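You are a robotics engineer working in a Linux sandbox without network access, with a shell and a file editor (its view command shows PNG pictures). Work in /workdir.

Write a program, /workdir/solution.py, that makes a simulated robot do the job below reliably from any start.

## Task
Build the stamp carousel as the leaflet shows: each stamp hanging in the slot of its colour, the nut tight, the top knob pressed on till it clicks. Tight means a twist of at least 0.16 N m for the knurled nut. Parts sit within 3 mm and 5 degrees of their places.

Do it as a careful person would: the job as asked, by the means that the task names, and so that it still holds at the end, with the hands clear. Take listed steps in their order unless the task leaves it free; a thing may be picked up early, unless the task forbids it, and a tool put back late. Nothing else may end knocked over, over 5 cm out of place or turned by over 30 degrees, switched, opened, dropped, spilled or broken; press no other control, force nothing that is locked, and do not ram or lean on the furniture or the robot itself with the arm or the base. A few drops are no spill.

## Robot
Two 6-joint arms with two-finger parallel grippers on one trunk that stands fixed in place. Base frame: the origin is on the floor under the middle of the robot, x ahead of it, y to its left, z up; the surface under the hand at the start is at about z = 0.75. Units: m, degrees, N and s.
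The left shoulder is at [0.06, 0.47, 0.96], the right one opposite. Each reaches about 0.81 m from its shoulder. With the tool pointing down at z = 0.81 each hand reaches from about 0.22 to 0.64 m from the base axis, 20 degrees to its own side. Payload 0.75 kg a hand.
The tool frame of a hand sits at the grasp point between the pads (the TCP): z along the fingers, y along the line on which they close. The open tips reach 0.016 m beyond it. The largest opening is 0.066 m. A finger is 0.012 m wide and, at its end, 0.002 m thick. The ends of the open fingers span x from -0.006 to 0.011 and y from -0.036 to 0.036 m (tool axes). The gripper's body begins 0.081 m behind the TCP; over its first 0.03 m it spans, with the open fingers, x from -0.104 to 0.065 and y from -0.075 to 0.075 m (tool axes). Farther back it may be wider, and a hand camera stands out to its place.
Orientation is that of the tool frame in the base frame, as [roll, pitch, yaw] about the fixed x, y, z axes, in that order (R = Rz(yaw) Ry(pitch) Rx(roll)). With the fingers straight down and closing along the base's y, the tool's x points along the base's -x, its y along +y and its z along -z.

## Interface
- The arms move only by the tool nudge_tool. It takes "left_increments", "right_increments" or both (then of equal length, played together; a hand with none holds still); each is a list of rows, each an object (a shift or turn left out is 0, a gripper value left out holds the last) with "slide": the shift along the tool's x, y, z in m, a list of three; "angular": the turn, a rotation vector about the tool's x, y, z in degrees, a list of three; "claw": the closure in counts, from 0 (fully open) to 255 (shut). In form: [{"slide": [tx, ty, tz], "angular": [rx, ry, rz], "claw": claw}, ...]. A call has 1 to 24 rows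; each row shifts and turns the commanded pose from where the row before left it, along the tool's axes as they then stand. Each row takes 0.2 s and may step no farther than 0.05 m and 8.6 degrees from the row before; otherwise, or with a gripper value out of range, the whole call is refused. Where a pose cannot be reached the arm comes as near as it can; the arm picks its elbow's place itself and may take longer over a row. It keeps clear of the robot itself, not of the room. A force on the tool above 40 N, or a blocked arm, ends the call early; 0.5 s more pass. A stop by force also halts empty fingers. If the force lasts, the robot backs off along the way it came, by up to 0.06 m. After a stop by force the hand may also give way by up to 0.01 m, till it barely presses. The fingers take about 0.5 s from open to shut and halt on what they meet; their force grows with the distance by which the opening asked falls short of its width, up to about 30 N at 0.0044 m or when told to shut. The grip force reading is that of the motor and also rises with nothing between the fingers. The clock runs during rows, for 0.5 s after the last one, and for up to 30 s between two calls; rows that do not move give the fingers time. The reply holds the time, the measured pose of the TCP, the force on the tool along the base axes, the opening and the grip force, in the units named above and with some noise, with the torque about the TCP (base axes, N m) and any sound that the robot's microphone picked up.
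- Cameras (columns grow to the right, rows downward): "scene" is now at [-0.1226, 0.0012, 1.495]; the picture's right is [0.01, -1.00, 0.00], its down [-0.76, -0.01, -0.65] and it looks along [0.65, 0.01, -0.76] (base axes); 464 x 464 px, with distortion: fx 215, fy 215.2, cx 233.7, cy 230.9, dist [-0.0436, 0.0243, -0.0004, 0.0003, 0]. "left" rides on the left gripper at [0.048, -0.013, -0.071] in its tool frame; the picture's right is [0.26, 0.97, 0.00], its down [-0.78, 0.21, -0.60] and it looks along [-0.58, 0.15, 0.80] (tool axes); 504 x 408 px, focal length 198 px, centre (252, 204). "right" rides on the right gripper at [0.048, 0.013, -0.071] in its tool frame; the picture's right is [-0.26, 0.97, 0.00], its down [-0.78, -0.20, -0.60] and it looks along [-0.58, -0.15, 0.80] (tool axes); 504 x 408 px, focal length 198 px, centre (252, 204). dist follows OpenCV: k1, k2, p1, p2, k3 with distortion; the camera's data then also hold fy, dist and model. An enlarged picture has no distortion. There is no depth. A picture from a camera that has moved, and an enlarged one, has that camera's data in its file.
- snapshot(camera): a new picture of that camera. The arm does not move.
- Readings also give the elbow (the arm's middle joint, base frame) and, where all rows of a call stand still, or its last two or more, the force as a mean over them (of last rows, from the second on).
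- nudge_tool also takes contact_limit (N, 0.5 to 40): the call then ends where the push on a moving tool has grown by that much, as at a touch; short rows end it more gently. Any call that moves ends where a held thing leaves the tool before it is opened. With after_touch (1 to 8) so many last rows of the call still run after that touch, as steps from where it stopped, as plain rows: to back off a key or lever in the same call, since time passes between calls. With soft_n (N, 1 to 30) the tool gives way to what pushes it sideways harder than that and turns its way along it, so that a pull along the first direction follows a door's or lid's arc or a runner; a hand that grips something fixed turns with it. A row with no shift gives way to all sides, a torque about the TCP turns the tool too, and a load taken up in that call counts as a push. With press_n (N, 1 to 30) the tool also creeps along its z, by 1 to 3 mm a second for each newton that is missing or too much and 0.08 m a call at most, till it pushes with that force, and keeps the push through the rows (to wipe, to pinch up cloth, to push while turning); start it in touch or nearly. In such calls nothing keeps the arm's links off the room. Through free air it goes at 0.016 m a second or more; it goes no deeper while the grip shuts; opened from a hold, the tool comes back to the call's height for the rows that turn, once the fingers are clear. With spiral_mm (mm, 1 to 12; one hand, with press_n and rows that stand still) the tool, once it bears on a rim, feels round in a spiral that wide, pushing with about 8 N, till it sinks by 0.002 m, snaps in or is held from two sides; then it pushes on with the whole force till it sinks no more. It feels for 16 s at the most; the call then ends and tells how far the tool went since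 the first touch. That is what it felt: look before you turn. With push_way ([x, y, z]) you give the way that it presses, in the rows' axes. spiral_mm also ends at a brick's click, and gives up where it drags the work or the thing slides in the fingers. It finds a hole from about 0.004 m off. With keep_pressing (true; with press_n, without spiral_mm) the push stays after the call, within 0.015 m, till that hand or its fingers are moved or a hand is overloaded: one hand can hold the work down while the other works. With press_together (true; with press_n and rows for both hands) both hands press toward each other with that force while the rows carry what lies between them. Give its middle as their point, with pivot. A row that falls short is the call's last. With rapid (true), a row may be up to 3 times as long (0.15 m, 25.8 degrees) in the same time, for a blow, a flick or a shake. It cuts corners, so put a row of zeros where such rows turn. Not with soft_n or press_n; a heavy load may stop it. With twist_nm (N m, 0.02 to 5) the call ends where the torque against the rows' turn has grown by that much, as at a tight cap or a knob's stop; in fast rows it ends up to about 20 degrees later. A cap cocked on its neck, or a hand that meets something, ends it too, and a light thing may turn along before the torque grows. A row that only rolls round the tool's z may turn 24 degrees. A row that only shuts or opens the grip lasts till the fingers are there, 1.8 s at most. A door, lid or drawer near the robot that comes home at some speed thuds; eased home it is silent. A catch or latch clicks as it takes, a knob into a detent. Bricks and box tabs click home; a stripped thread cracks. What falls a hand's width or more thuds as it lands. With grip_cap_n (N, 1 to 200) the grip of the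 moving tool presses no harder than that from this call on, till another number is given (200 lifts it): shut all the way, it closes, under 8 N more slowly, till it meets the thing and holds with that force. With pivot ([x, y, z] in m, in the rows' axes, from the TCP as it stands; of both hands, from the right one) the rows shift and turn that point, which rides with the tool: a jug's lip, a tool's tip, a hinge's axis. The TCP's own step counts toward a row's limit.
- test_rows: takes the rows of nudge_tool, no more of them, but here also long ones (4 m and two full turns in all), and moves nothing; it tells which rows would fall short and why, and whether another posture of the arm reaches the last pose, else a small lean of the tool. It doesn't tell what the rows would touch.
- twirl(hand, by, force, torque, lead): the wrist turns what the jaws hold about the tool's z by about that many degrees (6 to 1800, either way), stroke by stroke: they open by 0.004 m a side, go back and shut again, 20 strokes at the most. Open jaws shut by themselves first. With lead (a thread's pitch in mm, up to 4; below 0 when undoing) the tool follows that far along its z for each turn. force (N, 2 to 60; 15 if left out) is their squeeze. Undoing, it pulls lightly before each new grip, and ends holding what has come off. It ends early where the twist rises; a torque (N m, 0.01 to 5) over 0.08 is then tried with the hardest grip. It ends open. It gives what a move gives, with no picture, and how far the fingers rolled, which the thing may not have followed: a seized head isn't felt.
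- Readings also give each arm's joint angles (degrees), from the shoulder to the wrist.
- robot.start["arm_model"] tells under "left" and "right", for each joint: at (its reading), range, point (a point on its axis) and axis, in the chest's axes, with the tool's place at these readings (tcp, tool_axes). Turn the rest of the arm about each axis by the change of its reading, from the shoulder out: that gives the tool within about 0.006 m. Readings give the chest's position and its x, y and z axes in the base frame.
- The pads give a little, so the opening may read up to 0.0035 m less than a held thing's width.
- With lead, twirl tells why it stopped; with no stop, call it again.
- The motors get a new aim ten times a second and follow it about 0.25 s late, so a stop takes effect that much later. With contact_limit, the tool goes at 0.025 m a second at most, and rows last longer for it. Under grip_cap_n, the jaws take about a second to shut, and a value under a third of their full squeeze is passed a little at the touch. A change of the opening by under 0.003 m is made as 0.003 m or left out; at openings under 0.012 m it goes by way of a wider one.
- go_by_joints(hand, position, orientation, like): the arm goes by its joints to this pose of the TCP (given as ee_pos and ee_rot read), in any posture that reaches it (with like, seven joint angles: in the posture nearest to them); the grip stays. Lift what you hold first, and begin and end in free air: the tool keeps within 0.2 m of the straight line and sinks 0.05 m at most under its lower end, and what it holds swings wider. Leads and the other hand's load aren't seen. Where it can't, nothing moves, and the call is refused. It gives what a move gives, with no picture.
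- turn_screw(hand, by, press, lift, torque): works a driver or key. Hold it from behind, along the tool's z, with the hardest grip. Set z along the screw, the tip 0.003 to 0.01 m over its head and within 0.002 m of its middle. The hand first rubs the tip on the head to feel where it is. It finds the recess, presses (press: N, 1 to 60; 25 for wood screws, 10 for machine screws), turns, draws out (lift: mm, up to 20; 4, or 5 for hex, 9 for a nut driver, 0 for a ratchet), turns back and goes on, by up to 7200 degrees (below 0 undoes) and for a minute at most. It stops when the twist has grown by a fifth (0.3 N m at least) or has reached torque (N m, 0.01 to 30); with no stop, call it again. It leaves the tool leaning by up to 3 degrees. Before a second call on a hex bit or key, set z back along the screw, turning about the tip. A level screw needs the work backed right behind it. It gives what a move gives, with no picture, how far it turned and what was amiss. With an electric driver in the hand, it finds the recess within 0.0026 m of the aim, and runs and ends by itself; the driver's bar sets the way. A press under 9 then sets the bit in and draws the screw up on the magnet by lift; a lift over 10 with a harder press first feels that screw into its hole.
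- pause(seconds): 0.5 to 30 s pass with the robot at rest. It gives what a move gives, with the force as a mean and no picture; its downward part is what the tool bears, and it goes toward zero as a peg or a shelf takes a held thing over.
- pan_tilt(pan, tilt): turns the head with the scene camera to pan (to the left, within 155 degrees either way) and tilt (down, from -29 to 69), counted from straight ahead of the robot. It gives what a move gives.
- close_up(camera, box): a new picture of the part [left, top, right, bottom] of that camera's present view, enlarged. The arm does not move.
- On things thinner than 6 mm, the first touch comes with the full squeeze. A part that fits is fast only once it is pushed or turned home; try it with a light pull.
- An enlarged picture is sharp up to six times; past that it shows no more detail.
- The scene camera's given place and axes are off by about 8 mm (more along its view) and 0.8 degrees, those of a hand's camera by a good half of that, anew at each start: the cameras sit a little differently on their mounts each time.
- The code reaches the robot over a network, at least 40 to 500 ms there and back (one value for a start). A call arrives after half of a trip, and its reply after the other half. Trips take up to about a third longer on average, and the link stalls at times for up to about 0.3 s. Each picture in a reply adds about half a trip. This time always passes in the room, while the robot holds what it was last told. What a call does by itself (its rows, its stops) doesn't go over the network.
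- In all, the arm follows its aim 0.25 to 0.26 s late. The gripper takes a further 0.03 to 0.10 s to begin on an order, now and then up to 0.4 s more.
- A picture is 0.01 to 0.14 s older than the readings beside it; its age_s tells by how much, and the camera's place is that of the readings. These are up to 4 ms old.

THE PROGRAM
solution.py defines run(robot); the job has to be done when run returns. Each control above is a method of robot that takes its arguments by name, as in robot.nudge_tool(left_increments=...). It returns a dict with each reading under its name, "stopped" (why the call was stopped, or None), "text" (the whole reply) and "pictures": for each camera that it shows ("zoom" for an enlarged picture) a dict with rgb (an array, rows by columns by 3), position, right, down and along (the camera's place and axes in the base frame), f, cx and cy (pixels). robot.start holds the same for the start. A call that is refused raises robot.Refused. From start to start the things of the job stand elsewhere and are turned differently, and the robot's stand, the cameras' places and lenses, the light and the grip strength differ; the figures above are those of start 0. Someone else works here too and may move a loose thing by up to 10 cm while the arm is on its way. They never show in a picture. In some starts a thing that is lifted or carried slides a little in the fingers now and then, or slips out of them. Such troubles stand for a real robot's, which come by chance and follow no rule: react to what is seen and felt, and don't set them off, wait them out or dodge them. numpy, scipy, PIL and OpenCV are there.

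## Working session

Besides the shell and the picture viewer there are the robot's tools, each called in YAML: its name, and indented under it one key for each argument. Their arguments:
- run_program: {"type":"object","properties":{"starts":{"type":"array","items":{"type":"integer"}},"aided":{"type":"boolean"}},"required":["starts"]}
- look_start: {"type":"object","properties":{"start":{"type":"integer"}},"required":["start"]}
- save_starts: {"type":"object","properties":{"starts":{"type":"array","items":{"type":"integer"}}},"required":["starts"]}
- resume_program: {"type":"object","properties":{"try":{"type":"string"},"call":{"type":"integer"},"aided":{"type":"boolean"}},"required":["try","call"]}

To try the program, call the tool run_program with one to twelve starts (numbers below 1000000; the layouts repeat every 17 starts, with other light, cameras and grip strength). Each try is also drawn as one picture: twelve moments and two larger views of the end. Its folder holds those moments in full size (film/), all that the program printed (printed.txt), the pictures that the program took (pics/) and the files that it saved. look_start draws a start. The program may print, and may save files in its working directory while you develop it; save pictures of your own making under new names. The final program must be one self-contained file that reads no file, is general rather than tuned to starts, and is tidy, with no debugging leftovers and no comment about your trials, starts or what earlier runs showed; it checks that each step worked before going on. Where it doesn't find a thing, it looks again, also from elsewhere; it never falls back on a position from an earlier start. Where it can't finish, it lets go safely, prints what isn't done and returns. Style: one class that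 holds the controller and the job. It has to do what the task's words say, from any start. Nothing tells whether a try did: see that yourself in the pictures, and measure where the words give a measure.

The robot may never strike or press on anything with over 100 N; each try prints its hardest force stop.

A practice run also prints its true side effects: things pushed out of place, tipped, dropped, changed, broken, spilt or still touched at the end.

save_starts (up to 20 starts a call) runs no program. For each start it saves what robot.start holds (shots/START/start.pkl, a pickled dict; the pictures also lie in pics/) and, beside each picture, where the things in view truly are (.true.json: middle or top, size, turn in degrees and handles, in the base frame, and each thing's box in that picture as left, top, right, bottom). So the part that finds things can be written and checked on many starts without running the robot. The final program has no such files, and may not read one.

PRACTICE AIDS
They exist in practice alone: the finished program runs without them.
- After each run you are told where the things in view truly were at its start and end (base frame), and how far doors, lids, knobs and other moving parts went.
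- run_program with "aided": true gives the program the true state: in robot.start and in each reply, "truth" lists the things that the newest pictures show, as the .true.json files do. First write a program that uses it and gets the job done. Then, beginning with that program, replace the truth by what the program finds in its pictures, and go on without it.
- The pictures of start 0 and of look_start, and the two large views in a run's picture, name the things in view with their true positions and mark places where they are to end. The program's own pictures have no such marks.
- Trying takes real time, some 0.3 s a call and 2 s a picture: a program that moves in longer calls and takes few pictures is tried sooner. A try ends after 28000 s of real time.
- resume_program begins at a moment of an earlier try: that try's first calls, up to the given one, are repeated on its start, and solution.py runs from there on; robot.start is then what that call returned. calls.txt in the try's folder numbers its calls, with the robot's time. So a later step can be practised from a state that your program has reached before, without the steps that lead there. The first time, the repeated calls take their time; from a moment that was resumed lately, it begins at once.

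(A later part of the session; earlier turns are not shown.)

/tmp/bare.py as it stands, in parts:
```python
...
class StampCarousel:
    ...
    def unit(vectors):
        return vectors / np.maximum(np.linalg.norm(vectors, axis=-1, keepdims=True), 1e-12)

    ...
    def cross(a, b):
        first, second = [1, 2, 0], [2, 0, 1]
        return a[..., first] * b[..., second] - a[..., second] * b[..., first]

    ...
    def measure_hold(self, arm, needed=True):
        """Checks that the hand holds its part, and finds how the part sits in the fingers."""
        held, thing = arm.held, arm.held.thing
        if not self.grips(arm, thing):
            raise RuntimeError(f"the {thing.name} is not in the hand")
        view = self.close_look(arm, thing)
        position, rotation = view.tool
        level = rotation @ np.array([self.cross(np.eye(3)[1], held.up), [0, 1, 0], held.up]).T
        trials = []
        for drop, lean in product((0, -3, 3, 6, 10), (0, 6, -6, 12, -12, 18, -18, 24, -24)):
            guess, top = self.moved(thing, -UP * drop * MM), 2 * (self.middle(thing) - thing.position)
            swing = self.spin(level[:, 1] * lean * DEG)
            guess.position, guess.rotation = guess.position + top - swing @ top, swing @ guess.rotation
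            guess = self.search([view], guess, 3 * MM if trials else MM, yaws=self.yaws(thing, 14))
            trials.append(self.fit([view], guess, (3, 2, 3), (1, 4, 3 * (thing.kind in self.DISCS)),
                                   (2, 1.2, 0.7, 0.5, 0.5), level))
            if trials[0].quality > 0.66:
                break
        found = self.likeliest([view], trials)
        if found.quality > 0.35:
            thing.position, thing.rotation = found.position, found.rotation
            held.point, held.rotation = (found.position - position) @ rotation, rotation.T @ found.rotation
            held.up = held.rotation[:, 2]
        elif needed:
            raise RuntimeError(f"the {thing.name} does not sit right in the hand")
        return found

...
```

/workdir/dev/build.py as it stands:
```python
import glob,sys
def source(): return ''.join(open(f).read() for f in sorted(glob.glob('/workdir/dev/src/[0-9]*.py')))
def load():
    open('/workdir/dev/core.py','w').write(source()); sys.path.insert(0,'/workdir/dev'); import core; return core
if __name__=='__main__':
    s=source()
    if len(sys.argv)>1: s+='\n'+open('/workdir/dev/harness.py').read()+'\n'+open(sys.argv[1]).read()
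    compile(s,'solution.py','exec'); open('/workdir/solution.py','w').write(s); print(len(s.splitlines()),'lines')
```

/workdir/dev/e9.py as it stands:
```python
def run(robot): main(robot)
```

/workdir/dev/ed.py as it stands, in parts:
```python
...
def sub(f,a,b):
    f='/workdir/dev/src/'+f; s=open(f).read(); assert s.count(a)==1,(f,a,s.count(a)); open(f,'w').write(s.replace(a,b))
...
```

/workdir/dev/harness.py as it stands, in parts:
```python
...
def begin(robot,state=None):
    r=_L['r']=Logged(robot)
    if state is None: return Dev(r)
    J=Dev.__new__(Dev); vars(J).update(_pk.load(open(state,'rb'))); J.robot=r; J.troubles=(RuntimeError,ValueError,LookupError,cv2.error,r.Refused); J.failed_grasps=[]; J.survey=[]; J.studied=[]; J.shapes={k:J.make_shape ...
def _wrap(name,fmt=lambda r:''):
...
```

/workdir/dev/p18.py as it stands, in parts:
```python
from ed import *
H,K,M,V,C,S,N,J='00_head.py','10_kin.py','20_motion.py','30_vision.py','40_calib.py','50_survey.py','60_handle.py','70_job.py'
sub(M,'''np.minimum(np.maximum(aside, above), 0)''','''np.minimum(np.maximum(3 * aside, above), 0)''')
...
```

```bash
cd /workdir; cat dev/src/30_vision*
```

```text
    # ------------------------------------------------------------------ pictures

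    def make_view(self, eye, picture):
        """A picture with its camera's calibrated place and the parts as they stood when it was taken."""
        view = Record(eye=eye, rgb=picture["rgb"], maps={}, f=picture["f"],
                      things=[Record(**vars(thing)) for thing in self.things.values()],
                      centre=np.array([picture["cx"], picture["cy"]]),
                      given=(np.array(picture["position"]),
                             self.frame([picture[key] for key in ("right", "down", "along")])))
        if eye is not self.head:
            rotation = view.given[1] @ eye.mount[1].T
            view.q = self.joints_at(eye, view.given[0] - rotation @ eye.mount[0], rotation, eye.q)
            view.width = eye.width
        self.place_camera(view)
        return view

    def place_camera(self, view):
        eye = view.eye
        if eye is self.head:
            view.tool, mount = (np.zeros(3), np.eye(3)), view.given
        else:
            view.tool, mount = self.tool(eye, view.q), eye.mount
        view.position = view.tool[0] + view.tool[1] @ (mount[0] + eye.errors[-6:-3])
        view.rotation = view.tool[1] @ self.spin(eye.errors[-3:]) @ mount[1]

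    @staticmethod
    def project(view, points):
        local = (points - view.position) @ view.rotation
        return view.centre + view.f * local[..., :2] / np.maximum(local[..., 2:], 1e-3)

    def look(self, eye, point=None, size=0.0):
        """A new picture; with points, enlarged so that it shows size metres around them."""
        if point is None:
            return self.make_view(eye, self.robot.snapshot(camera=eye.name)["pictures"][eye.name])
        whole = eye.lens
        if eye is not self.head:
            whole.q = eye.q
        self.place_camera(whole)
        extent = np.array(whole.rgb.shape[1::-1])
        around = size * np.vstack([np.eye(3), -np.eye(3)])
        corners = np.clip(self.project(whole, (np.reshape(point, (-1, 1, 3)) + around).reshape(-1, 3)), 0, extent)
        part = np.clip(np.max(np.ptp(corners, axis=0) / extent), 1 / 6, 1)
        middle = (corners.min(axis=0) + corners.max(axis=0)) / 2
        corner = np.clip(middle - part * extent / 2, 0, (1 - part) * extent)
        box = [int(round(value)) for value in np.r_[corner, corner + part * extent]]
        return self.make_view(eye, self.robot.close_up(camera=eye.name, box=box)["pictures"]["zoom"])

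    def layer(self, view, level):
        """The smoothed picture at 1 / 2**level of its size, and the size of its grain."""
        if not view.maps:
            self.studied.append(view)
            if len(self.studied) > 20:
                self.studied.pop(0).maps.clear()
        if ("layer", level) not in view.maps:
            image = view.rgb.astype(np.float32)
            if level:
                image = cv2.resize(image, None, fx=0.5 ** level, fy=0.5 ** level, interpolation=cv2.INTER_AREA)
            image = cv2.GaussianBlur(image, (0, 0), 0.7)
            grain = np.median(np.linalg.norm(image[::3, 2::3] - image[::3, :-2:3], axis=2)) / 2
            view.maps["layer", level] = image, 1.5 * grain + 0.5
        return view.maps["layer", level]

    def grain_map(self, view, level):
        """Strength and doubled direction of the picture's edges, as one complex number a pixel."""
        if ("edges", level) not in view.maps:
            image, grain = self.layer(view, level)
            slope = (cv2.Sobel(image, cv2.CV_32F, 1, 0) + 1j * cv2.Sobel(image, cv2.CV_32F, 0, 1)) / 8
            edges = (slope ** 2).sum(axis=2) / ((np.abs(slope) ** 2).sum(axis=2) + grain ** 2)
            edges[[0, -1]] = edges[:, [0, -1]] = 0
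            view.maps["edges", level] = edges.astype(np.complex64)
        return view.maps["edges", level]

    def colour_at(self, view, points, percentile=50):
        """The colour at these points, or None if too few of them are in sight."""
        seen = self.in_sight(view, points)
        if seen.sum() < 10:
            return None
        column, row = self.project(view, points[seen]).astype(int).T
        return np.percentile(view.rgb[row, column], percentile, axis=0) + 1

    def mottle(self, view, patches):
        """How much the colour varies within each patch of points, from 0 to 1."""
        pixels = self.project(view, patches).astype(np.float32) / 2 - 0.5
        colours = cv2.remap(self.layer(view, 1)[0], pixels, None, cv2.INTER_LINEAR, borderMode=cv2.BORDER_REPLICATE)
        spread = np.linalg.norm(colours.std(axis=1), axis=1)
        return spread / (spread + 10)

    @staticmethod
    def tint(colours):
        return (colours + 6) / (colours + 6).sum(axis=-1, keepdims=True)

    def paint(self, thing, count=24):
        """Points that show a thing's colour: on its top, or within that end if it is not upright."""
        radius, height = np.array(self.PAINT[thing.kind]) * MM
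        if thing.rotation[2, 2] < 0.7:
            radius, height = 0.7 * radius, height - 0.8 * radius
        angle = np.arange(count) * 2 * np.pi / count
        points = np.c_[radius * np.cos(angle), radius * np.sin(angle), [height] * count]
        return thing.position + points @ thing.rotation.T

    # ------------------------------------------------------------------ outlines

    @staticmethod
    def circle(radius, height, spacing=1.2 * MM, centre=(0, 0), span=(0, 2 * np.pi)):
        count = int(np.clip(radius * (span[1] - span[0]) / spacing, 6, 90))
        angle = span[0] + (np.arange(count) + 0.5) * (span[1] - span[0]) / count
        cos, sin, zero = np.cos(angle), np.sin(angle), np.zeros(count)
        return (np.c_[centre[0] + radius * cos, centre[1] + radius * sin, zero + height],
                np.c_[-sin, cos, zero])

    def make_shape(self, kind):
        """A part's bodies, the cylinders (radius, bottom, top) around them and all of it, and its fixed edges."""
        bodies, rings = self.PARTS[kind]
        sections = [np.array([(0, body[0][1]), *body, (0, body[-1][1])]) * MM for body in bodies]
        bulk = solids = np.reshape([(each[:, 0].max(), each[0, 1], each[-1, 1]) for each in sections], (-1, 3))
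        curves = [self.circle(radius * MM, height * MM) for radius, height in rings]
        if kind in self.DISCS:
            disc, top = self.DISCS[kind], self.PLATE * MM
            rim, seat, slot = disc.rim * MM, disc.seat * MM, self.SLOT * MM
            along = np.linspace(seat + MM, rim - 4 * MM, 4)
            petal = [self.circle(rim, top, 5 * MM, span=(9 * MM / rim, np.pi / 3 - 9 * MM / rim)),
                     self.circle(disc.dot * MM, top, 2.5 * MM, (disc.ring * MM, 0)),
                     self.circle(slot, top, 2.5 * MM, (seat, 0), (np.pi / 2, 1.5 * np.pi))]
            petal += [(np.c_[along, [side] * 4, [top] * 4], np.tile([1.0, 0, 0], (4, 1))) for side in (-slot, slot)]
            bulk = np.vstack([solids, [rim, 0, top]])
            for k in range(6):
                turn = self.spin(UP * k * np.pi / 3).T
                curves += [(points @ turn, tangents @ turn) for points, tangents in petal]
        return Record(bodies=[self.make_body(section) for section in sections], solids=solids, bulk=bulk,
                      curves=[np.vstack(part) for part in zip(*curves, np.zeros((2, 0, 3)))],
                      radius=max([*bulk[:, 0], *(radius * MM for radius, _ in rings)]),
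                      height=solids[:, 2].max(initial=0))

    def make_tray(self):
        """A tray's shape: four lines along each side, with the normals of the faces that meet there."""
        lines, corner, top = [], np.r_[self.TRAY_SIZE, 0], self.RIM - self.DESK - MM / 2
        for out in np.array([(1.0, 0, 0), (-1, 0, 0), (0, 1, 0), (0, -1, 0)]):
            along = self.cross(UP, out)
            run = np.arange(8 * MM - abs(along @ corner), abs(along @ corner) - 7 * MM, 8 * MM)[:, None] * along
            for inset, height, *normals in ((0, 0, -UP, out), (0, top, out, UP), (self.WALL, top, UP, -out),
                                            (self.WALL, self.TRAY - self.DESK, -out, -UP)):
                lines.append((run + out * (corner - inset) + UP * height,
                              *(np.tile(way, (len(run), 1)) for way in (along, *normals)), np.zeros(len(run), bool)))
        body = Record(section=np.zeros((0, 2)), circles=[np.concatenate(part) for part in zip(*lines)])
        return Record(bodies=[body], solids=[], bulk=[], curves=np.zeros((2, 0, 3)),
                      radius=np.hypot(*corner[:2]), height=0)

    def make_body(self, section):
        """The circles at the corners of a section, with the normals of the faces that meet there."""
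        sides, circles = self.unit(np.diff(section, axis=0)), []
        for corner, before, after in zip(section[1:-1], sides, sides[1:]):
            points, tangents = self.circle(*corner, 1.5 * MM)
            normals = [self.cross(tangents, UP) * rise - UP * flare for flare, rise in (before, after)]
            circles.append((points, tangents, *normals, np.full(len(points), before @ after < np.cos(38 * DEG))))
        return Record(section=section, circles=[np.concatenate(part) for part in zip(*circles)])

    @staticmethod
    def behind(points, eye, solids):
        """Which of the points one of these cylinders hides from the eye."""
        ray = eye - points
        rise = np.where(np.abs(ray[:, 2]) < 1e-9, 1e-9, ray[:, 2])
        nearest = -(points[:, :2] * ray[:, :2]).sum(axis=1) / np.maximum((ray[:, :2] ** 2).sum(axis=1), 1e-12)
        hidden = np.zeros(len(points), bool)
        inset = 0.3 * MM
        for radius, bottom, top in solids:
            enter, leave = np.sort([(level - points[:, 2]) / rise for level in (bottom + inset, top - inset)], axis=0)
            enter, leave = np.maximum(enter, 0), np.minimum(leave, 1)
            closest = points[:, :2] + np.clip(nearest, enter, leave)[:, None] * ray[:, :2]
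            hidden |= (enter < leave) & (np.linalg.norm(closest, axis=1) < radius - inset)
        return hidden

    def body_outline(self, body, eye):
        """Points and tangents of the edges and of the silhouette that an eye sees of a convex turned body."""
        points, tangents, below, above, sharp = body.circles
        below, above = (((eye - points) * normal).sum(axis=1) > 0 for normal in (below, above))
        seen = (below ^ above) | (below & sharp)
        curves, distance = [(points[seen], tangents[seen])], np.hypot(*eye[:2]) + 1e-9
        for (radius, height), (flare, rise) in zip(body.section[1:-2], np.diff(body.section[1:-1], axis=0)):
            cosine = (radius + flare * (eye[2] - height) / rise) / distance
            count = min(round(np.hypot(flare, rise) * distance / np.linalg.norm(eye) / (1.5 * MM)), 45)
            for side in (-1, 1) if count and abs(cosine) < 1 else ():
                angle = np.arctan2(eye[1], eye[0]) + side * np.arccos(cosine)
                outward = np.array([np.cos(angle), np.sin(angle), 0])
                line, shares = outward * flare + UP * rise, (np.arange(count)[:, None] + 0.5) / count
                curves.append((outward * radius + UP * height + shares * line, np.tile(self.unit(line), (count, 1))))
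        return [np.vstack(part) for part in zip(*curves)]

    def outline(self, shape, eye):
        """Points and tangents of the edges that an eye sees of a shape, all in the shape's axes."""
        outlines, curves = [self.body_outline(body, eye) for body in shape.bodies] + [shape.curves], []
        for number, (points, tangents) in enumerate(outlines):
            seen = ~self.behind(points, eye, [solid for other, solid in enumerate(shape.solids) if other != number])
            curves.append((points[seen], tangents[seen]))
        return [np.vstack(part) for part in zip(*curves)]

    def in_sight(self, view, points):
        """Which points lie in the picture and not behind the camera's own fingers."""
        pixels = self.project(view, points)
        seen = np.all((pixels > 3) & (pixels < np.array(view.rgb.shape[1::-1]) - 3), axis=1)
        seen &= (points - view.position) @ view.rotation[:, 2] > 0.02
        if view.eye is self.head:
            return seen
        eye = (view.position - view.tool[0]) @ view.tool[1]
        ends = (points - view.tool[0]) @ view.tool[1]
        for side in (-1, 1):
            normals = self.FINGER[:, :3] * [1, side, 1]
            bounds = self.FINGER[:, 3] * MM + self.FINGER[:, 1] * view.width / 2
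            room, speed = bounds - normals @ eye, (ends - eye) @ normals.T
            reach = room / np.where(np.abs(speed) < 1e-9, 1e-9, speed)
            enter = np.where(speed < 0, reach, 0).max(axis=1)
            leave = np.where(speed >= 0, reach, 1).min(axis=1)
            seen &= enter >= np.minimum(leave, 1)
        return seen

    def visible(self, view, thing, points):
        """Which points of the thing are in sight and behind no other part."""
        seen = self.in_sight(view, points)
        ray = self.middle(thing) - view.position
        for other in view.things:
            shape, lever = self.shapes[other.kind], self.middle(other) - view.position
            aside = np.linalg.norm(self.cross(lever, self.unit(ray)))
            reach = sum(np.hypot(each.radius, each.height / 2) for each in (shape, self.shapes[thing.kind]))
            if other.name != thing.name and other.place != "lost" and aside < reach:
                seen &= ~self.behind((points - other.position) @ other.rotation,
                                     (view.position - other.position) @ other.rotation, shape.bulk)
        return seen

    def middle(self, thing):
        return thing.position + thing.rotation[:, 2] * self.shapes[thing.kind].height / 2

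    def contour(self, view, thing):
        """The thing's visible edge points, and the direction in which each is measured."""
        points, tangents = self.outline(self.shapes[thing.kind], (view.position - thing.position) @ thing.rotation)
        points = thing.position + points @ thing.rotation.T
        across = self.unit(self.cross(points - view.position, tangents @ thing.rotation.T))
        return points, across

    def edges(self, view, thing, reach):
        """Finds the picture's edges within reach of the thing's outline.

        Returns how each moves with the thing's shift and turn, its offset, its strength and the pixel size.
        """
        points, across = self.contour(view, thing)
        seen = self.visible(view, thing, points)
        if seen.sum() < 8:
            return None
        points, across = points[seen], across[seen]
        normal = (across @ view.rotation)[:, :2]
        pixel = (points - view.position) @ view.rotation[:, 2] * np.linalg.norm(normal, axis=1) / view.f
        normal = self.unit(normal)
        size = np.median(pixel)
        reach = max(reach, 1.6 * size)
        level = int(np.clip(np.log2(reach / size / 3), 0, 3))
        image, grain = self.layer(view, level)
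        steps = np.linspace(-1.2, 1.2, 25) * reach
        spots = (self.project(view, points)[:, None] + steps[:, None] * (normal / pixel[:, None])[:, None]) / 2 ** level
        profile = sum(cv2.remap(image, (spots - 0.5 + side * normal[:, None, ::-1] * [1, -1]).astype(np.float32), None,
                                cv2.INTER_CUBIC, borderMode=cv2.BORDER_REPLICATE) for side in (-1, 0, 1)) / 3
        step = steps[1] - steps[0]
        slope = np.linalg.norm(profile[:, 2:] - profile[:, :-2], axis=2) * (pixel * 2 ** level / (2 * step))[:, None]
        before, peak, after = slope[:, :-2], slope[:, 1:-1], slope[:, 2:]
        merit = (peak >= before) * (peak > after) * peak / (peak + 3 * grain) * np.exp(-(steps[2:-2] / reach) ** 2)
        best = np.arange(len(points)), merit.argmax(axis=1)
        before, peak, after = before[best], peak[best], after[best]
        fraction = np.clip((after - before) / (2 * (2 * peak - before - after) + 1e-9), -1, 1)
        offset = steps[2:-2][best[1]] + step * fraction
        strength = (merit[best] > 0) * peak ** 2 / (peak ** 2 + grain ** 2)
        return np.c_[across, self.cross(points - thing.position, across)], offset, strength, size

    def fit(self, views, thing, shift=(3, 3, 0.5), turn=(0, 0, 0), reaches=(2.0, 1.2, 0.7, 0.6), axes=np.eye(3)):
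        """A copy of the thing, moved onto its edges. It may shift and turn by about so many mm and degrees."""
        found = Record(**vars(thing))
        both = np.kron(np.eye(2), axes)
        prior = both / (np.r_[np.array(shift) * MM, np.array(turn) * DEG] + 1e-6) ** 2 @ both.T
        for reach in np.array(reaches) * MM:
            sightings = [self.edges(view, found, reach) for view in views]
            used = [view for view, edges in zip(views, sightings) if edges]
            sightings = [edges for edges in sightings if edges]
            if not sightings:
                found.quality = found.support = 0
                return found
            rows, offset, strength = (np.concatenate(part) for part in list(zip(*sightings))[:3])
            pixel = np.concatenate([np.full(len(edges[1]), edges[3]) for edges in sightings])
            moved = np.r_[found.position - thing.position, self.angle_of(found.rotation @ thing.rotation.T)]
            scale, step = np.maximum(0.35 * reach, 0.5 * pixel), np.zeros(6)
            for _ in range(4):
                weight = strength / (1 + ((offset - rows @ step) / scale) ** 2) ** 2 / (3 * scale) ** 2
                step = np.linalg.solve((rows.T * weight) @ rows + prior, rows.T @ (weight * offset) - prior @ moved)
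            found.position, found.rotation = found.position + step[:3], self.spin(step[3:]) @ found.rotation
        found.support = len(offset)
        found.quality = np.average([self.match(view, found) for view in used],
                                   weights=[len(edges[1]) for edges in sightings])
        return found

    def match(self, view, thing):
        return self.evidence(view, thing, np.zeros((1, 3)), 0.7 * MM, True)[0]

    def evidence(self, view, thing, shifts, step, masked=False):
        """How well the thing's outline matches the picture at each of these shifts, from -1 to 1."""
        points, across = self.contour(view, thing)
        pick = np.flatnonzero(self.visible(view, thing, points)) if masked else np.arange(len(points))
        if len(pick) < 8:
            return np.zeros(len(shifts))
        pick = pick[np.linspace(0, len(pick) - 1, min(len(pick), 110)).astype(int)]
        normal = across[pick] @ view.rotation
        normal = normal[:, 0] - 1j * normal[:, 1]
        local = ((points[pick] - view.position) @ view.rotation).astype(np.float32)
        level = int(np.clip(np.log2(step * view.f / max(local[:, 2].mean(), 0.02)) + 0.2, 0, 3))
        edges = self.grain_map(view, level)
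        moved = (shifts @ view.rotation).astype(np.float32)
        scale = np.float32(view.f / 2 ** level) / np.maximum(local[:, 2] + moved[:, 2:], np.float32(0.02))
        column, row = (np.clip((local[:, k] + moved[:, k:k + 1]) * scale + np.float32(view.centre[k] / 2 ** level),
                               0, edges.shape[1 - k] - 1).astype(np.int32) for k in (0, 1))
        pattern = ((normal / np.abs(normal)) ** 2 / len(pick)).astype(np.complex64)
        return (edges.ravel()[row * edges.shape[1] + column] @ pattern).real

    @staticmethod
    def grid(radius, step):
        line = np.arange(-round(radius / step), round(radius / step) + 1) * step
        return np.stack([*np.meshgrid(line, line, indexing="ij"), np.zeros((len(line),) * 2)], axis=-1)

    @staticmethod
    def make_thing(kind, position, name=None, place="desk", **more):
        return Record(kind=kind, name=name or kind, position=np.array(position, float), rotation=np.eye(3),
                      quality=0, support=0, place=place, **more)

    @staticmethod
    def moved(thing, shift):
        return Record(**{**vars(thing), "position": thing.position + shift})

    def resting(self, kind, spot, level, lean=0.0, yaw=0.0, name=None):
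        """A part on a surface, its middle above the spot and its top leaning by lean toward the bearing yaw."""
        thing = self.make_thing(kind, [0, 0, 0], name)
        thing.rotation = self.spin(UP * yaw) @ self.spin([0, lean, 0])
        lowest = min((body.section @ [-abs(np.sin(lean)), np.cos(lean)]).min() for body in self.shapes[kind].bodies)
        thing.position = np.r_[spot - self.middle(thing)[:2], level - lowest]
        return thing

    def sweep(self, views, model, low, high, count, step=1.5 * MM, taken=()):
        """The best places in a rectangle of the desk for a part that rests at the origin, clear of taken things."""
        shape = self.shapes[model.kind]
        distance = min(np.linalg.norm(view.position - np.r_[(low + high) / 2, self.DESK]) for view in views)
        patch = self.grid(min(0.09 * distance, np.max(high - low) / 2), step)
        pitch = len(patch) * step
        centres = [np.arange(low[k] + pitch / 2, high[k] + pitch / 2, pitch) for k in (0, 1)]
        scores = np.zeros((len(centres[0]), len(centres[1]), *patch.shape[:2]), np.float32)
        for i, j in np.ndindex(*scores.shape[:2]):
            thing = self.moved(model, [centres[0][i], centres[1][j], 0])
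            spots = self.middle(thing) + patch.reshape(-1, 3)
            total, seen = np.zeros(len(spots)), np.zeros(len(spots))
            for view in views:
                inside = self.in_sight(view, spots)
                if inside.any():
                    total[inside] += np.maximum(self.evidence(view, thing, patch.reshape(-1, 3)[inside], step), 0) ** 3
                    seen += inside
            scores[i, j] = np.cbrt(total / np.maximum(seen, 1)).reshape(patch.shape[:2])
        scores = scores.transpose(0, 2, 1, 3).reshape(len(centres[0]) * len(patch), -1)
        origin = np.array([centres[0][0], centres[1][0], 0]) + patch[0, 0]
        for other in taken:
            i, j = (self.middle(other) - origin)[:2] / step
            cv2.circle(scores, (int(j), int(i)), int((self.shapes[other.kind].radius + shape.radius / 2) / step), 0, -1)
        places = []
        for _ in range(count):
            i, j = np.unravel_index(scores.argmax(), scores.shape)
            places.append(self.moved(model, origin + [i * step, j * step, 0]))
            places[-1].score = scores[i, j]
            cv2.circle(scores, (int(j), int(i)), int(min(shape.radius, 20 * MM) / step), 0, -1)
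        return places

    def search(self, views, thing, radius, step=1.0 * MM, yaws=(0,)):
        """A copy of the thing at its best match within radius, turned by one of the yaws."""
        shifts = self.grid(radius, step).reshape(-1, 3)
        best = Record(score=-1)
        for yaw in yaws:
            trial = Record(**vars(thing))
            trial.rotation = self.spin(UP * yaw) @ thing.rotation
            scores = np.mean([self.evidence(view, trial, shifts, step, radius < 12 * MM) for view in views], axis=0)
            trial.position, trial.score = thing.position + shifts[scores.argmax()], scores.max()
            best = max(best, trial, key=lambda found: found.score)
        return best
```

```bash
cd /workdir; cat dev/src/40_calib* dev/src/50_survey*
```

```text
    # ------------------------------------------------------------------ calibration

    def make_marks(self, views):
        """Landmarks: the top of each stamp and each dot of the discs, with the tint that these views show."""
        marks = []
        for thing in self.things.values():
            if thing.kind == "stamp":
                marks.append(self.make_thing("cap", thing.position + UP * self.shapes["stamp"].height, thing.name,
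                                             level=self.TRAY + 51 * MM, play=2.5 * MM))
            elif thing.kind in self.DISCS:
                marks += [self.make_thing("dot", self.slot_point(thing, slot, self.DISCS[thing.kind].ring), thing.name,
                                          level=self.TRAY + self.PLATE * MM, play=0.1 * MM) for slot in range(6)]
        for mark in marks:
            mark.view = self.seeing(views, mark)[0]
            mark.tint = self.tint(self.colour_at(mark.view, self.paint(mark)))
        return marks

    def sighting(self, view, mark, position, doubt):
        local = (position - view.position) @ view.rotation
        return Record(view=view, mark=mark, ray=self.unit(local), doubt=np.hypot(doubt, 0.2 * local[2] / view.f))

    def match_marks(self, view, marks, radius):
        """Where the view shows the marks: all shift alike within radius, each by its outline and its tint."""
        step, slack = 1.5 * MM, 7
        shifts = self.grid(radius, step)
        flat, image, maps = shifts.reshape(-1, 3), self.layer(view, 0)[0], []
        for mark in marks:
            pixels = self.project(view, self.paint(mark, 6) + flat[:, None]).astype(np.float32)
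            tints = self.tint(cv2.remap(image, pixels, None, cv2.INTER_NEAREST).mean(axis=1))
            alike = np.exp(-(np.linalg.norm(tints - mark.tint, axis=1) / 0.13) ** 2)
            maps.append((np.maximum(self.evidence(view, mark, flat, step), 0) * alike).reshape(shifts.shape[:2]))
        disc = cv2.getStructuringElement(cv2.MORPH_ELLIPSE, (2 * slack + 1,) * 2)
        total = sum(cv2.dilate(scores.astype(np.float32), disc) ** 2 for scores in maps)
        near = np.linalg.norm(shifts - flat[cv2.GaussianBlur(total, (0, 0), 3).argmax()], axis=2) <= (slack + 3) * step
        return [(mark, mark.position + shifts[near][scores[near].argmax()])
                for mark, scores in zip(marks, maps) if scores[near].max() > 0.3]

    def sight_marks(self, view, marks, radius=0):
        """The directions in which a view sees the marks, looked for within radius."""
        seen = [mark for mark, inside in zip(marks, self.in_sight(view, np.array([m.position for m in marks])))
                if inside and self.unit(view.position - mark.position)[2] > 0.25]
        guesses = self.match_marks(view, seen, radius) if radius and seen else [(mark, mark.position) for mark in seen]
        sightings = []
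        for mark, position in guesses:
            found = self.fit([view], self.make_thing(mark.kind, position, mark.name), (3, 3, 3),
                             reaches=(1.8, 1.0, 0.7) if radius else (1.0, 0.7))
            if found.quality > 0.5 and found.support > 0.75 * len(self.contour(view, found)[0]):
                sightings.append(self.sighting(view, mark, found.position, 0.15 * MM))
        return sightings

    def camera_motion(self, view):
        """How the camera shifts and turns with each of its eye's errors."""
        motion = np.kron(np.eye(2), view.tool[1])
        if view.eye is self.head:
            return motion
        arm = view.eye
        joints = self.jacobian(view.position, *self.chain(arm, view.q + self.bend(arm, view.q))[2:])
        return np.hstack([joints, (joints * self.load(arm, view.q))[:, [1, 2, 4]], motion])

    def adjust(self, sightings, marks, tolerances=(8, 4, 2, 1.5, 1.5)):
        """Finds the errors of the arms and cameras, and the marks' places, that explain the sightings."""
        eyes = self.arms + [self.head]
        columns, size = {}, 0
        for item, count in [(eye, len(eye.errors)) for eye in eyes] + [(mark, 3) for mark in marks]:
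            columns[id(item)], size = slice(size, size + count), size + count
        views = list({id(sighting.view): sighting.view for sighting in sightings}.values())
        spread = np.concatenate([eye.spread for eye in eyes] + [[1, 1, mark.play] for mark in marks])
        for tolerance in tolerances:
            motions = {id(view): self.camera_motion(view) for view in views}
            rows, misses = np.zeros((len(sightings), 3, size)), np.zeros((len(sightings), 3))
            for row, miss, sighting in zip(rows, misses, sightings):
                view, mark = sighting.view, sighting.mark
                ray, lever = view.rotation @ sighting.ray, mark.position - view.position
                across = (np.eye(3) - np.outer(ray, ray)) / sighting.doubt
                motion = motions[id(view)]
                miss[:] = across @ lever
                row[:, columns[id(mark)]] = across
                row[:, columns[id(view.eye)]] = -across @ (motion[:3] + self.cross(motion[3:].T, lever).T)
                sighting.miss = np.linalg.norm(miss) * sighting.doubt
            prior = np.concatenate([eye.errors for eye in eyes] + [[0, 0, m.position[2] - m.level] for m in marks])
            rows, step = rows.reshape(-1, size), np.zeros(size)
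            for stage in (4, 2, 1):
                left = np.linalg.norm(misses + (rows @ step).reshape(-1, 3), axis=1)
                weighted = rows.T * np.repeat(1 / (1 + (left / (stage * tolerance)) ** 2), 3)
                step = -np.linalg.solve(weighted @ rows + np.diag(spread ** -2),
                                        weighted @ misses.ravel() + prior / spread ** 2)
            for eye in eyes:
                eye.errors += step[columns[id(eye)]]
            for mark in marks:
                mark.position = mark.position + step[columns[id(mark)]]
            for view in views:
                self.place_camera(view)

    # ------------------------------------------------------------------ finding the parts

    def overview(self, rows=(-0.45, -0.18, 0.09, 0.36, 0.6)):
        """Enlarged pictures of the desk from the scene camera, with the hands out of the way."""
        for arm in self.arms:
            self.park(arm)
        return [self.look(self.head, np.array([0.43, y, self.DESK + 0.03]), 0.17) for y in rows]

    def seeing(self, views, thing, count=8):
        """The sharpest of the views that have the thing's middle in sight."""
        middle = self.middle(thing)
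        return sorted((view for view in views if self.in_sight(view, middle[None])[0]),
                      key=lambda view: np.linalg.norm(middle - view.position) / view.f)[:count]

    def find_disc(self, views, kind, low, high):
        """The likeliest places of a disc in a rectangle of the desk, the best first."""
        discs = []
        for place in self.sweep(views, self.make_thing(kind + " rim", UP * self.TRAY), low, high, 10, 2.5 * MM):
            near = self.seeing(views, place)
            if near:
                disc = self.search(near, self.make_thing(kind, place.position), 4 * MM, yaws=np.arange(0, 60, 2) * DEG)
                discs.append(self.fit(near, disc, (3, 3, 2), (0, 0, 3)))
        return sorted(discs, key=lambda disc: -disc.quality)

    def slot_point(self, disc, slot, radius):
        """The point on a disc's top that lies radius mm from its middle, on the line of this slot."""
        angle = slot * np.pi / 3
        point = np.array([radius * np.cos(angle), radius * np.sin(angle), self.PLATE])
        return disc.position + disc.rotation @ point * MM

    def viewpoint(self, arm, point, tilt=0, turn=0, distance=0.1, room=0.03):
        """A pose from which the hand's camera sees the point, clear of the parts and as close to the wish as can be."""
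        points, cylinders = self.carried(arm), self.obstacles()
        for ease in (1, 0.8, 0.6, 0.4, 0.2, 0):
            pose = self.within_reach(arm, self.pose(arm, point, self.bare(tilt * ease, distance), turn), 0)
            while self.clearance([pose], points, cylinders, self.RIM) < room:
                pose.point[2] += 0.01
                pose = self.within_reach(arm, pose, 0)
            if self.comfortable(arm, pose):
                break
        return pose

    def find_landmarks(self, views):
        """Finds the stamps, the discs and the foot in the scene camera's pictures."""
        low, high = np.array([0.18, -0.6]), np.array([0.7, 0.72])
        places = self.sweep(views, self.make_thing("stamp", UP * (self.TRAY - MM)), low, high, 18)
        stamps = [self.fit(self.seeing(views, place), place, (3, 3, 1)) for place in places]
        for number, stamp in enumerate(sorted(stamps, key=lambda stamp: -stamp.quality - stamp.score / 2)[:12]):
            stamp.name = f"stamp {number}"
            self.things[stamp.name] = stamp
        for kind in self.DISCS:
            self.things[kind] = self.find_disc(views, kind, low, high)[0]
        self.things["foot"] = self.sweep(views, self.make_thing("foot", UP * self.DESK), low, high, 1)[0]
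        self.back = self.things["foot"].position[0] + 0.07

    def calibrate(self):
        """Shows each hand's camera the landmarks with the wrist turned and tilted in many ways."""
        self.survey = self.overview()
        self.find_landmarks(self.survey)
        marks = self.make_marks(self.survey)
        sightings = [self.sighting(mark.view, mark, mark.position, MM) for mark in marks]
        tour = [(0, 0, 0.15), (15, 0, 0.11), (5, 35, 0.12), (0, 75, 0.12), (30, 35, 0.12), (38, 0, 0.12),
                (30, -35, 0.12), (0, -70, 0.12), (-12, 0, 0.12)]
        for arm in self.arms:
            spots = np.array(sorted((mark.position for mark in marks), key=lambda p: np.linalg.norm(p - arm.shoulder)))
            stops = [(spots[:12].mean(axis=0), *wish) for wish in tour]
            stops += [(spots[:2].mean(axis=0), 0, 0, 0.1), (spots[9:12].mean(axis=0), 30, 0, 0.09)]
            for number, (point, *wish) in enumerate(stops):
                self.travel(arm, self.viewpoint(arm, point, *wish, room=0.04), margin=0.03)
                self.survey.append(self.look(arm))
                sightings += self.sight_marks(self.survey[-1], marks, 0.04 if number else 0.08)
                self.adjust(sightings, marks, (8, 3))
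                self.survey.append(self.look(arm, point, 0.1))
            self.park(arm)
        for _ in range(3):
            for view in self.survey:
                self.place_camera(view)
            sightings = [found for view in self.survey for found in self.sight_marks(view, marks)]
            self.adjust(sightings, marks)
            self.level_marks(marks, sightings)
        self.check_calibration(sightings)
        self.name_parts(marks)
        self.find_trays()

    def check_calibration(self, sightings):
        for eye in (*self.arms, self.head):
            if sum(sighting.view.eye is eye and sighting.miss < MM for sighting in sightings) < 15:
                raise RuntimeError(f"the {eye.name} camera does not see the landmarks where the others do")

    def level_marks(self, marks, sightings):
        """Ties each well seen stamp to the surface that it stands on."""
        for mark in marks:
            if mark.kind == "cap" and sum(sighting.mark is mark for sighting in sightings) > 5:
                base = mark.position[2] - 52 * MM
                level = min((self.DESK, self.TRAY), key=lambda z: abs(z - base))
                if abs(level - base) < 1.8 * MM:
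                    mark.level, mark.play = level + 52 * MM, 0.15 * MM

    def shade(self, views, thing):
        """The logarithm of a thing's colour against white, from the views with the least glare on it."""
        shades = []
        for view in views:
            colour = self.colour_at(view, self.paint(thing)[self.visible(view, thing, self.paint(thing))])
            if colour is not None and thing.kind == "stamp" and thing.rotation[2, 2] > 0.7:
                label = np.vstack([self.circle(radius * MM, 52 * MM)[0] for radius in (2, 3, 4, 6)])
                white = self.colour_at(view, thing.position + label @ thing.rotation.T, 85)
                shades += [np.log((colour + 5) / (white + 5))] if white is not None else []
            elif colour is not None:
                shades.append(np.log((colour + 5) / self.WHITE))
        return np.percentile(shades, 25, axis=0) if shades else np.full(3, np.nan)

    def unlike(self, shades, names):
        """How far shades are from the colours of these names; a change of brightness counts less than one of hue."""
        gap = shades - np.log(np.array([self.COLOURS[name] for name in names]) / 100)
        return np.nan_to_num(np.linalg.norm(gap - 0.5 * gap.mean(axis=-1, keepdims=True), axis=-1), nan=0.6)

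    def name_slots(self, views, disc):
        """Turns the disc by whole slots, so that its first slot is that of its first colour."""
        model = self.DISCS[disc.kind]
        shades = np.array([self.shade(views, self.make_thing("dot", self.slot_point(disc, slot, model.ring), disc.name))
                           for slot in range(6)])
        seen, costs = ~np.isnan(shades[:, 0]), []
        if seen.sum() < 3:
            return
        for first in range(6):
            colours = np.roll(model.colours, first)[seen]
            light = np.median(shades[seen] - np.log([self.COLOURS[colour] for colour in colours]) + np.log(100), axis=0)
            costs.append(np.minimum(self.unlike(shades[seen] - light, colours), 0.6).sum() + 0.2 * (first > 0))
        disc.rotation = disc.rotation @ self.spin(UP * np.argmin(costs) * np.pi / 3)

    def name_parts(self, marks):
        """Gives the stamps and the slots their colours, and all landmarks their calibrated places."""
        caps, stamps = [mark for mark in marks if mark.kind == "cap"], []
        for cap in caps:
            stamps.append(self.things.pop(cap.name))
            stamps[-1].position = cap.position - UP * self.shapes["stamp"].height
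        for view in self.survey:
            view.things = stamps
        colours = [colour for model in self.DISCS.values() for colour in model.colours]
        shades = np.array([self.shade([view for view in self.seeing(self.survey, stamp, 18)
                                       if self.match(view, stamp) > 0.3], stamp) for stamp in stamps])
        for row, column in zip(*linear_sum_assignment(self.unlike(shades[:, None], colours) ** 2)):
            stamps[row].name = colours[column]
            self.things[colours[column]] = stamps[row]
        scene = [view for view in self.survey if view.eye is self.head]
        for name in (*self.DISCS, "foot"):
            thing = self.things[name]
            thing.position[2] = self.TRAY if name in self.DISCS else self.DESK
            thing = self.search(self.seeing(scene, thing), thing, 0.04)
            views = self.seeing(self.survey, thing)
            self.things[name] = self.fit(views, thing, (2, 2, 0.2), (0, 0, 3 * (name in self.DISCS)))
            if name in self.DISCS:
                self.name_slots(views, self.things[name])
        for name in (*colours, *self.DISCS):
            if self.fit(self.seeing(self.survey, self.things[name]), self.things[name]).quality < 0.45:
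                self.things[name].place = "lost"

    def find_trays(self):
        """Finds the tray under the stamps, which has two pegs, and the one under the discs."""
        scene = [view for view in self.survey if view.eye is self.head]
        for kinds in (("stamp",), self.DISCS):
            middle = np.median([thing.position for thing in self.things.values() if thing.kind in kinds], axis=0)
            tray = self.make_thing("tray", np.r_[middle[:2], self.DESK])
            tray = self.search(self.seeing(scene, tray, 3), tray, 0.08, 2 * MM, np.arange(-20, 21) * DEG)
            views = self.seeing(self.survey, tray, 40)[::2]
            tray = self.search(views, tray, 0.01, yaws=np.arange(-2, 2.1, 0.5) * DEG)
            tray = self.fit(views, tray, (3, 3, 0), (0, 0, 2), (1.2, 0.7))
            if tray.quality > 0.6:
                self.trays.append(tray)
                pegs = tray.position + self.PEGS @ tray.rotation.T
                self.pegs += [(x, y, 3 * MM, self.RIM + MM) for x, y, _ in pegs if "stamp" in kinds]

    def kind_of(self, name):
        return name if name in self.PARTS else "stamp"

    def stances(self, name, spot, level, leans, step):
        """The part resting at a spot with each of these leans, toward bearings that are step degrees apart."""
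        return [self.resting(self.kind_of(name), spot, level, lean * DEG, yaw * DEG, name)
                for lean in leans for yaw in (range(0, 360, step) if lean % 180 else [0])]

    def mismatch(self, views, thing):
        """What a wrong colour takes off the quality of a thing's fit."""
        return 0.3 * self.unlike(self.shade(views, thing), [thing.name])[0] if thing.name in self.COLOURS else 0

    def candidates(self, views, name, low, high, leans=(0,)):
        """Where in a rectangle of the desk the views show this part, the likeliest place first."""
        if name in self.DISCS:
            places = self.find_disc(views, name, low, high)
        else:
            others = [thing for thing in self.things.values() if thing.name != name and thing.place != "lost"]
            levels = [(self.DESK + self.TRAY) / 2] if any(leans) else [self.DESK, self.TRAY]
            step = 15 if self.shapes[self.kind_of(name)].height > 0.03 else 60
            places = [place for level in levels for model in self.stances(name, (0, 0), level, leans, step)
                      for place in self.sweep(views, model, low, high, 16, 2 * MM, others)]
            places.sort(key=lambda place: self.mismatch(self.seeing(views, place, 3), place) - place.score)
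            places = [self.fit(self.seeing(views, place), place, (2, 2, 0.3 + 2 * any(leans)), [6 * any(leans)] * 3)
                      for place in places[:16]]
        merits = [place.quality - self.mismatch(self.seeing(views, place), place) for place in places]
        ranked = []
        for index in np.argsort(merits)[::-1]:
            middle = self.middle(places[index])
            if merits[index] > 0.15 and all(np.linalg.norm(middle - self.middle(other)) > 0.015 for other in ranked):
                ranked.append(places[index])
        return ranked

    def close_look(self, eye, thing, spare=8 * MM):
        return self.look(eye, thing.position + self.skin(thing.kind) @ thing.rotation.T, spare)

    def yaws(self, thing, span=30):
        """The turns about the vertical that a search for this thing has to try."""
        return np.arange(-span, span, 2) * DEG if thing.kind in self.DISCS else (0,)

    def confirm(self, views, thing, radius=7 * MM, tilt=0.0):
        """The thing as the views show it close to where it is expected, or None."""
        guess = self.search(views, thing, radius, yaws=self.yaws(thing))
        found = self.fit(views, guess, (3, 3, 1), (tilt, tilt, 3 if thing.kind in self.DISCS else tilt))
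        return found if found.quality > 0.45 else None

    def nearer(self, point):
        return min(self.arms, key=lambda arm: np.linalg.norm(point - arm.shoulder))

    def explained(self, views, thing):
        """How many more of the thing's edge points lie right on an edge of the pictures than chance would put there."""
        sightings = filter(None, (self.edges(view, thing, 0.6 * MM) for view in views))
        return sum((strength * np.exp(-(offset / (0.25 * MM)) ** 2) - 0.3).sum()
                   for _, offset, strength, _ in sightings)

    def likeliest(self, views, fits):
        """The first of the fits, unless another one explains the pictures clearly better."""
        scores = [self.explained(views, fit) for fit in fits]
        return fits[np.argmax(scores) if max(scores) > 1.15 * scores[0] + 4 else 0]

    def recognise(self, views, guess):
        """The part as it stands, leans or lies near the guess."""
        def best_of(trials):
            fits = [self.fit(views, trial, (3, 3, 3), (8, 8, 8), (3, 2, 1.2, 0.7, 0.6)) for trial in trials]
            return max(map(self.better_end_up, fits),
                       key=lambda fit: self.explained(views, fit) * (1 + 0.05 * self.is_upright(fit)))

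        level, leans = (self.DESK + self.TRAY) / 2, (0, *self.FALLEN.get(guess.kind, ()))
        stances = [guess] + self.stances(guess.name, self.middle(guess)[:2], level, leans, 30)
        stances = [self.search(views, stance, 0.012, 1.5 * MM) for stance in stances]
        found = best_of(sorted(stances, key=lambda stance: -stance.score)[:16])
        if guess.kind in ("nut", "knob") or found.quality < 0.65:
            middle = self.middle(found)
            stances = self.stances(guess.name, middle[:2], level, range(0, 181, 20), 20)
            found = best_of([found] + [self.moved(stance, middle - self.middle(stance)) for stance in stances])
        found = best_of([found])
        if self.is_upright(found):
            found.rotation = np.eye(3)
            found = self.fit(views, found, (2, 2, 2))
        return found

    def flipped(self, thing):
        return Record(**{**vars(thing), "position": 2 * self.middle(thing) - thing.position,
                         "rotation": thing.rotation * [1, -1, -1]})

    def better_end_up(self, thing):
        """Counts the upper end as the top of a part whose two ends are alike."""
        return self.flipped(thing) if thing.kind in self.REVERSIBLE and thing.rotation[2, 2] < 0 else thing

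    def true_colour(self, views, stamp):
        """The colour that a loose stamp was taken for, unless it clearly has that of another loose one."""
        names = [name for name, thing in self.things.items()
                 if name == stamp.name or thing.kind == "stamp" and thing.place != "slot"]
        costs = self.unlike(self.shade(views, stamp), names)
        costs[names.index(stamp.name)] -= 0.35 if stamp.rotation[2, 2] > 0.7 else 0.6
        return names[costs.argmin()]

    def inspect(self, guess, again=True):
        """Looks at a place from two sides. Returns the part as it is there, or None."""
        arm, views = self.nearer(guess.position), []
        self.open_to(arm, self.OPENING)
        for turn, tilt in ((40, 0), (-20, 15)):
            self.travel(arm, self.viewpoint(arm, self.middle(guess), tilt, turn, 0.09))
            views.append(self.close_look(arm, guess, 0.016))
        found = self.confirm(views, guess, tilt=3) if guess.kind in self.DISCS else self.recognise(views, guess)
        if found is None or found.quality < 0.45:
            return None
        found.place = "desk"
        if again and np.linalg.norm(self.middle(found) - self.middle(guess)) > 0.012:
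            return self.inspect(found, False)
        if guess.kind in self.DISCS:
            self.name_slots(views, found)
        elif guess.kind == "stamp":
            found.name = self.true_colour(views, found)
        if found.quality - self.mismatch(views, found) < 0.45:
            return None
        self.things[found.name] = found
        return found if found.name == guess.name else None

    @staticmethod
    def is_upright(thing):
        return thing.rotation[2, 2] > np.cos(8 * DEG)

    def scan(self, low, high):
        """Pictures of a rectangle of the desk, from the scene camera and then from the nearer hand."""
        for arm in self.arms:
            self.park(arm)
        counts = np.ceil((high - low) / 0.2).astype(int)
        spots = [np.r_[low + (np.array(cell) + 0.5) * (high - low) / counts, self.TRAY + 0.01]
                 for cell in np.ndindex(*counts)]
        views = [self.look(self.head, spot, 0.11) for spot in spots]
        for spot in sorted(spots, key=lambda spot: spot[1]):
            arm = self.nearer(spot)
            self.travel(arm, self.viewpoint(arm, spot, 0, 0, 0.16), margin=0.03)
            views.append(self.look(arm, spot, 0.11))
        return views

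    def find(self, name):
        """Looks for a lost part where it last was, then around there, then all over the desk."""
        last, foot = self.things[name], self.things["foot"].position
        front, back = np.array([foot[0] - 0.26, -0.7]), np.array([foot[0] + 0.24, 0.7])
        if last.position[2] < self.ABOVE_PARTS - 0.02 and self.inspect(last):
            return
        for reach in (0.15, 0.35, 1.4):
            low, high = np.maximum(last.position[:2] - reach, front), np.minimum(last.position[:2] + reach, back)
            views = self.scan(low, high)
            for leans in filter(None, [(0,), self.FALLEN.get(last.kind)]):
                if any(map(self.inspect, self.candidates(views, name, low, high, leans)[:3])):
                    return
        raise RuntimeError(f"the {name} is nowhere to be seen")

    def find_small_parts(self):
        """Looks for the sleeves, the washer, the nut and the knob around the stamps."""
        stamps = np.array([thing.position[:2] for thing in self.things.values() if thing.kind == "stamp"])
        self.stock = np.r_[stamps.mean(axis=0), self.TRAY]
        views = [view for view in self.survey if view.eye is self.head]
        views += [view for view in self.survey if view.eye is self.right][::4]
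        for name in ("long sleeve", "short sleeve", "washer", "nut", "knob"):
            places = self.candidates(views, name, stamps.min(axis=0) - [0.12, 0.24], stamps.max(axis=0) + 0.1)
            if not any(map(self.inspect, places[:3])):
                self.things[name] = self.make_thing(name, self.stock, place="lost")
```

```bash
cd /workdir/dev; cat > p19.py <<'E'
from ed import *
sub('60_handle',"""        level = rotation @ np.array([self.cross(np.eye(3)[1], held.up), [0, 1, 0], held.up]).T
""","""        across = np.eye(3)[1]
        ahead = self.unit(self.cross(across, held.up))
        level = rotation @ np.array([ahead, across, self.cross(ahead, across)]).T
""")
E
cat ed.py; python3 p19.py; cd ..; python3 dev/lint.py; cat dev/t60.py; python3 dev/build.py; cp solution.py /tmp/bare.py; python3 dev/build.py dev/e9.py; grep -n "twists" dev/harness.py
```

```text
import re
def sub(f,a,b):
    f='/workdir/dev/src/'+f; s=open(f).read(); assert s.count(a)==1,(f,a,s.count(a)); open(f,'w').write(s.replace(a,b))
def method(f,name,new):
    """replace a whole method (decorator included)"""
    f='/workdir/dev/src/'+f; s=open(f).read()
    m=re.search(r'(    @staticmethod\n)?    def %s\(.*?\n(?=\n    (def |@static|# -----)|\Z)'%name,s,re.S); assert m,name
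    open(f,'w').write(s[:m.start()]+new.lstrip('\n')+s[m.end()+(0 if new.strip() else 1):])
unused __init__
undefined set()
never via self ['CAP', 'HUB', '__init__', 'work']
no docstring ['__init__']
import sys,pickle,resource,time,importlib.util,os
sys.path.insert(0,'/workdir/dev')
from rp import decode,Refused,End
run,last=sys.argv[1],int(sys.argv[2]); src=sys.argv[3] if len(sys.argv)>3 else run+'/solution.py'
spec=importlib.util.spec_from_file_location('sol',src); M=importlib.util.module_from_spec(spec); spec.loader.exec_module(M)
f=open(run+'/calls.pkl','rb'); st=pickle.load(f)
class Fake:
    def __init__(s): s.start=decode(st[2]); s.Refused=Refused; s.n=0; s.diff=0
    def __getattr__(s,name):
        def g(**kw):
            try: n,k,r=pickle.load(f)
            except EOFError: raise End
            s.n+=1
            if k!=kw:
                s.diff+=1
                if s.diff<4: print('args differ',s.n,name)
            if n!=name or s.n>last: print('diverged' if n!=name else 'stop',s.n,n,name); raise End
            if s.n%int(os.environ.get('EVERY',20))==0: print(s.n,'rss',rss(),'peak',resource.getrusage(0).ru_maxrss//1024,'cpu %.0f'%time.process_time())
            if 'refused' in r: raise Refused(r['refused'])
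            return decode(r)
        return g
print('base',rss()); F=Fake()
try: M.StampCarousel(F).work()
except End: pass
print('calls',F.n,'differing',F.diff,'peak',resource.getrusage(0).ru_maxrss//1024)
2080 lines
2203 linesTraceback (most recent call last):
  File "/workdir/dev/p19.py", line 2, in <module>
    sub('60_handle',"""        level = rotation @ np.array([self.cross(np.eye(3)[1], held.up), [0, 1, 0], held.up]).T
    ~~~^^^^^^^^^^^^^^^^^^^^^^^^^^^^^^^^^^^^^^^^^^^^^^^^^^^^^^^^^^^^^^^^^^^^^^^^^^^^^^^^^^^^^^^^^^^^^^^^^^^^^^^^^^^^^^
    ""","""        across = np.eye(3)[1]
    ^^^^^^^^^^^^^^^^^^^^^^^^^^^^^^^^^^^^
            ahead = self.unit(self.cross(across, held.up))
            ^^^^^^^^^^^^^^^^^^^^^^^^^^^^^^^^^^^^^^^^^^^^^^
            level = rotation @ np.array([ahead, across, self.cross(ahead, across)]).T
            ^^^^^^^^^^^^^^^^^^^^^^^^^^^^^^^^^^^^^^^^^^^^^^^^^^^^^^^^^^^^^^^^^^^^^^^^^
    """)
    ^^^^
  File "/workdir/dev/ed.py", line 3, in sub
    f='/workdir/dev/src/'+f; s=open(f).read(); assert s.count(a)==1,(f,a,s.count(a)); open(f,'w').write(s.replace(a,b))
                               ~~~~^^^
FileNotFoundError: [Errno 2] No such file or directory: '/workdir/dev/src/60_handle'
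```

```bash
cd /workdir/dev; sed -i "s/'60_handle'/'60_handle.py'/" p19.py; python3 p19.py; sed -i 's/J.failed_grasps=\[\]; J.survey/J.failed_grasps=[]; J.twists=getattr(J,"twists",[]); J.survey/' harness.py; cd ..; python3 dev/build.py; cp solution.py /tmp/bare.py; python3 dev/build.py dev/e9.py; 
for r in 039_start137 039_start143 039_start140; do (EVERY=5000 OMP_NUM_THREADS=1 timeout 500 python3 dev/t60.py runs/$r 5000 /tmp/bare.py 2>&1 | tail -7 > /tmp/smoke_$r.txt) & done; wait; tail -n 10 /tmp/smoke_*; nproc
```

```text
2082 lines
2205 lines
==> /tmp/smoke_039_start137.txt <==
base 90
args differ 115 nudge_tool
args differ 116 nudge_tool
args differ 118 nudge_tool
diverged 342 close_up nudge_tool
calls 342 differing 137 peak 302

==> /tmp/smoke_039_start140.txt <==
base 90
args differ 117 nudge_tool
args differ 118 nudge_tool
args differ 119 nudge_tool
Trouble: the fingers do not get hold of the purple.
diverged 196 close_up nudge_tool
calls 196 differing 51 peak 308

==> /tmp/smoke_039_start143.txt <==
args differ 117 nudge_tool
args differ 118 nudge_tool
args differ 120 nudge_tool
Trouble: the brown is not where it was.
Trouble: the left arm does not get to its place.
diverged 708 close_up nudge_tool
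calls 708 differing 357 peak 299
2
```

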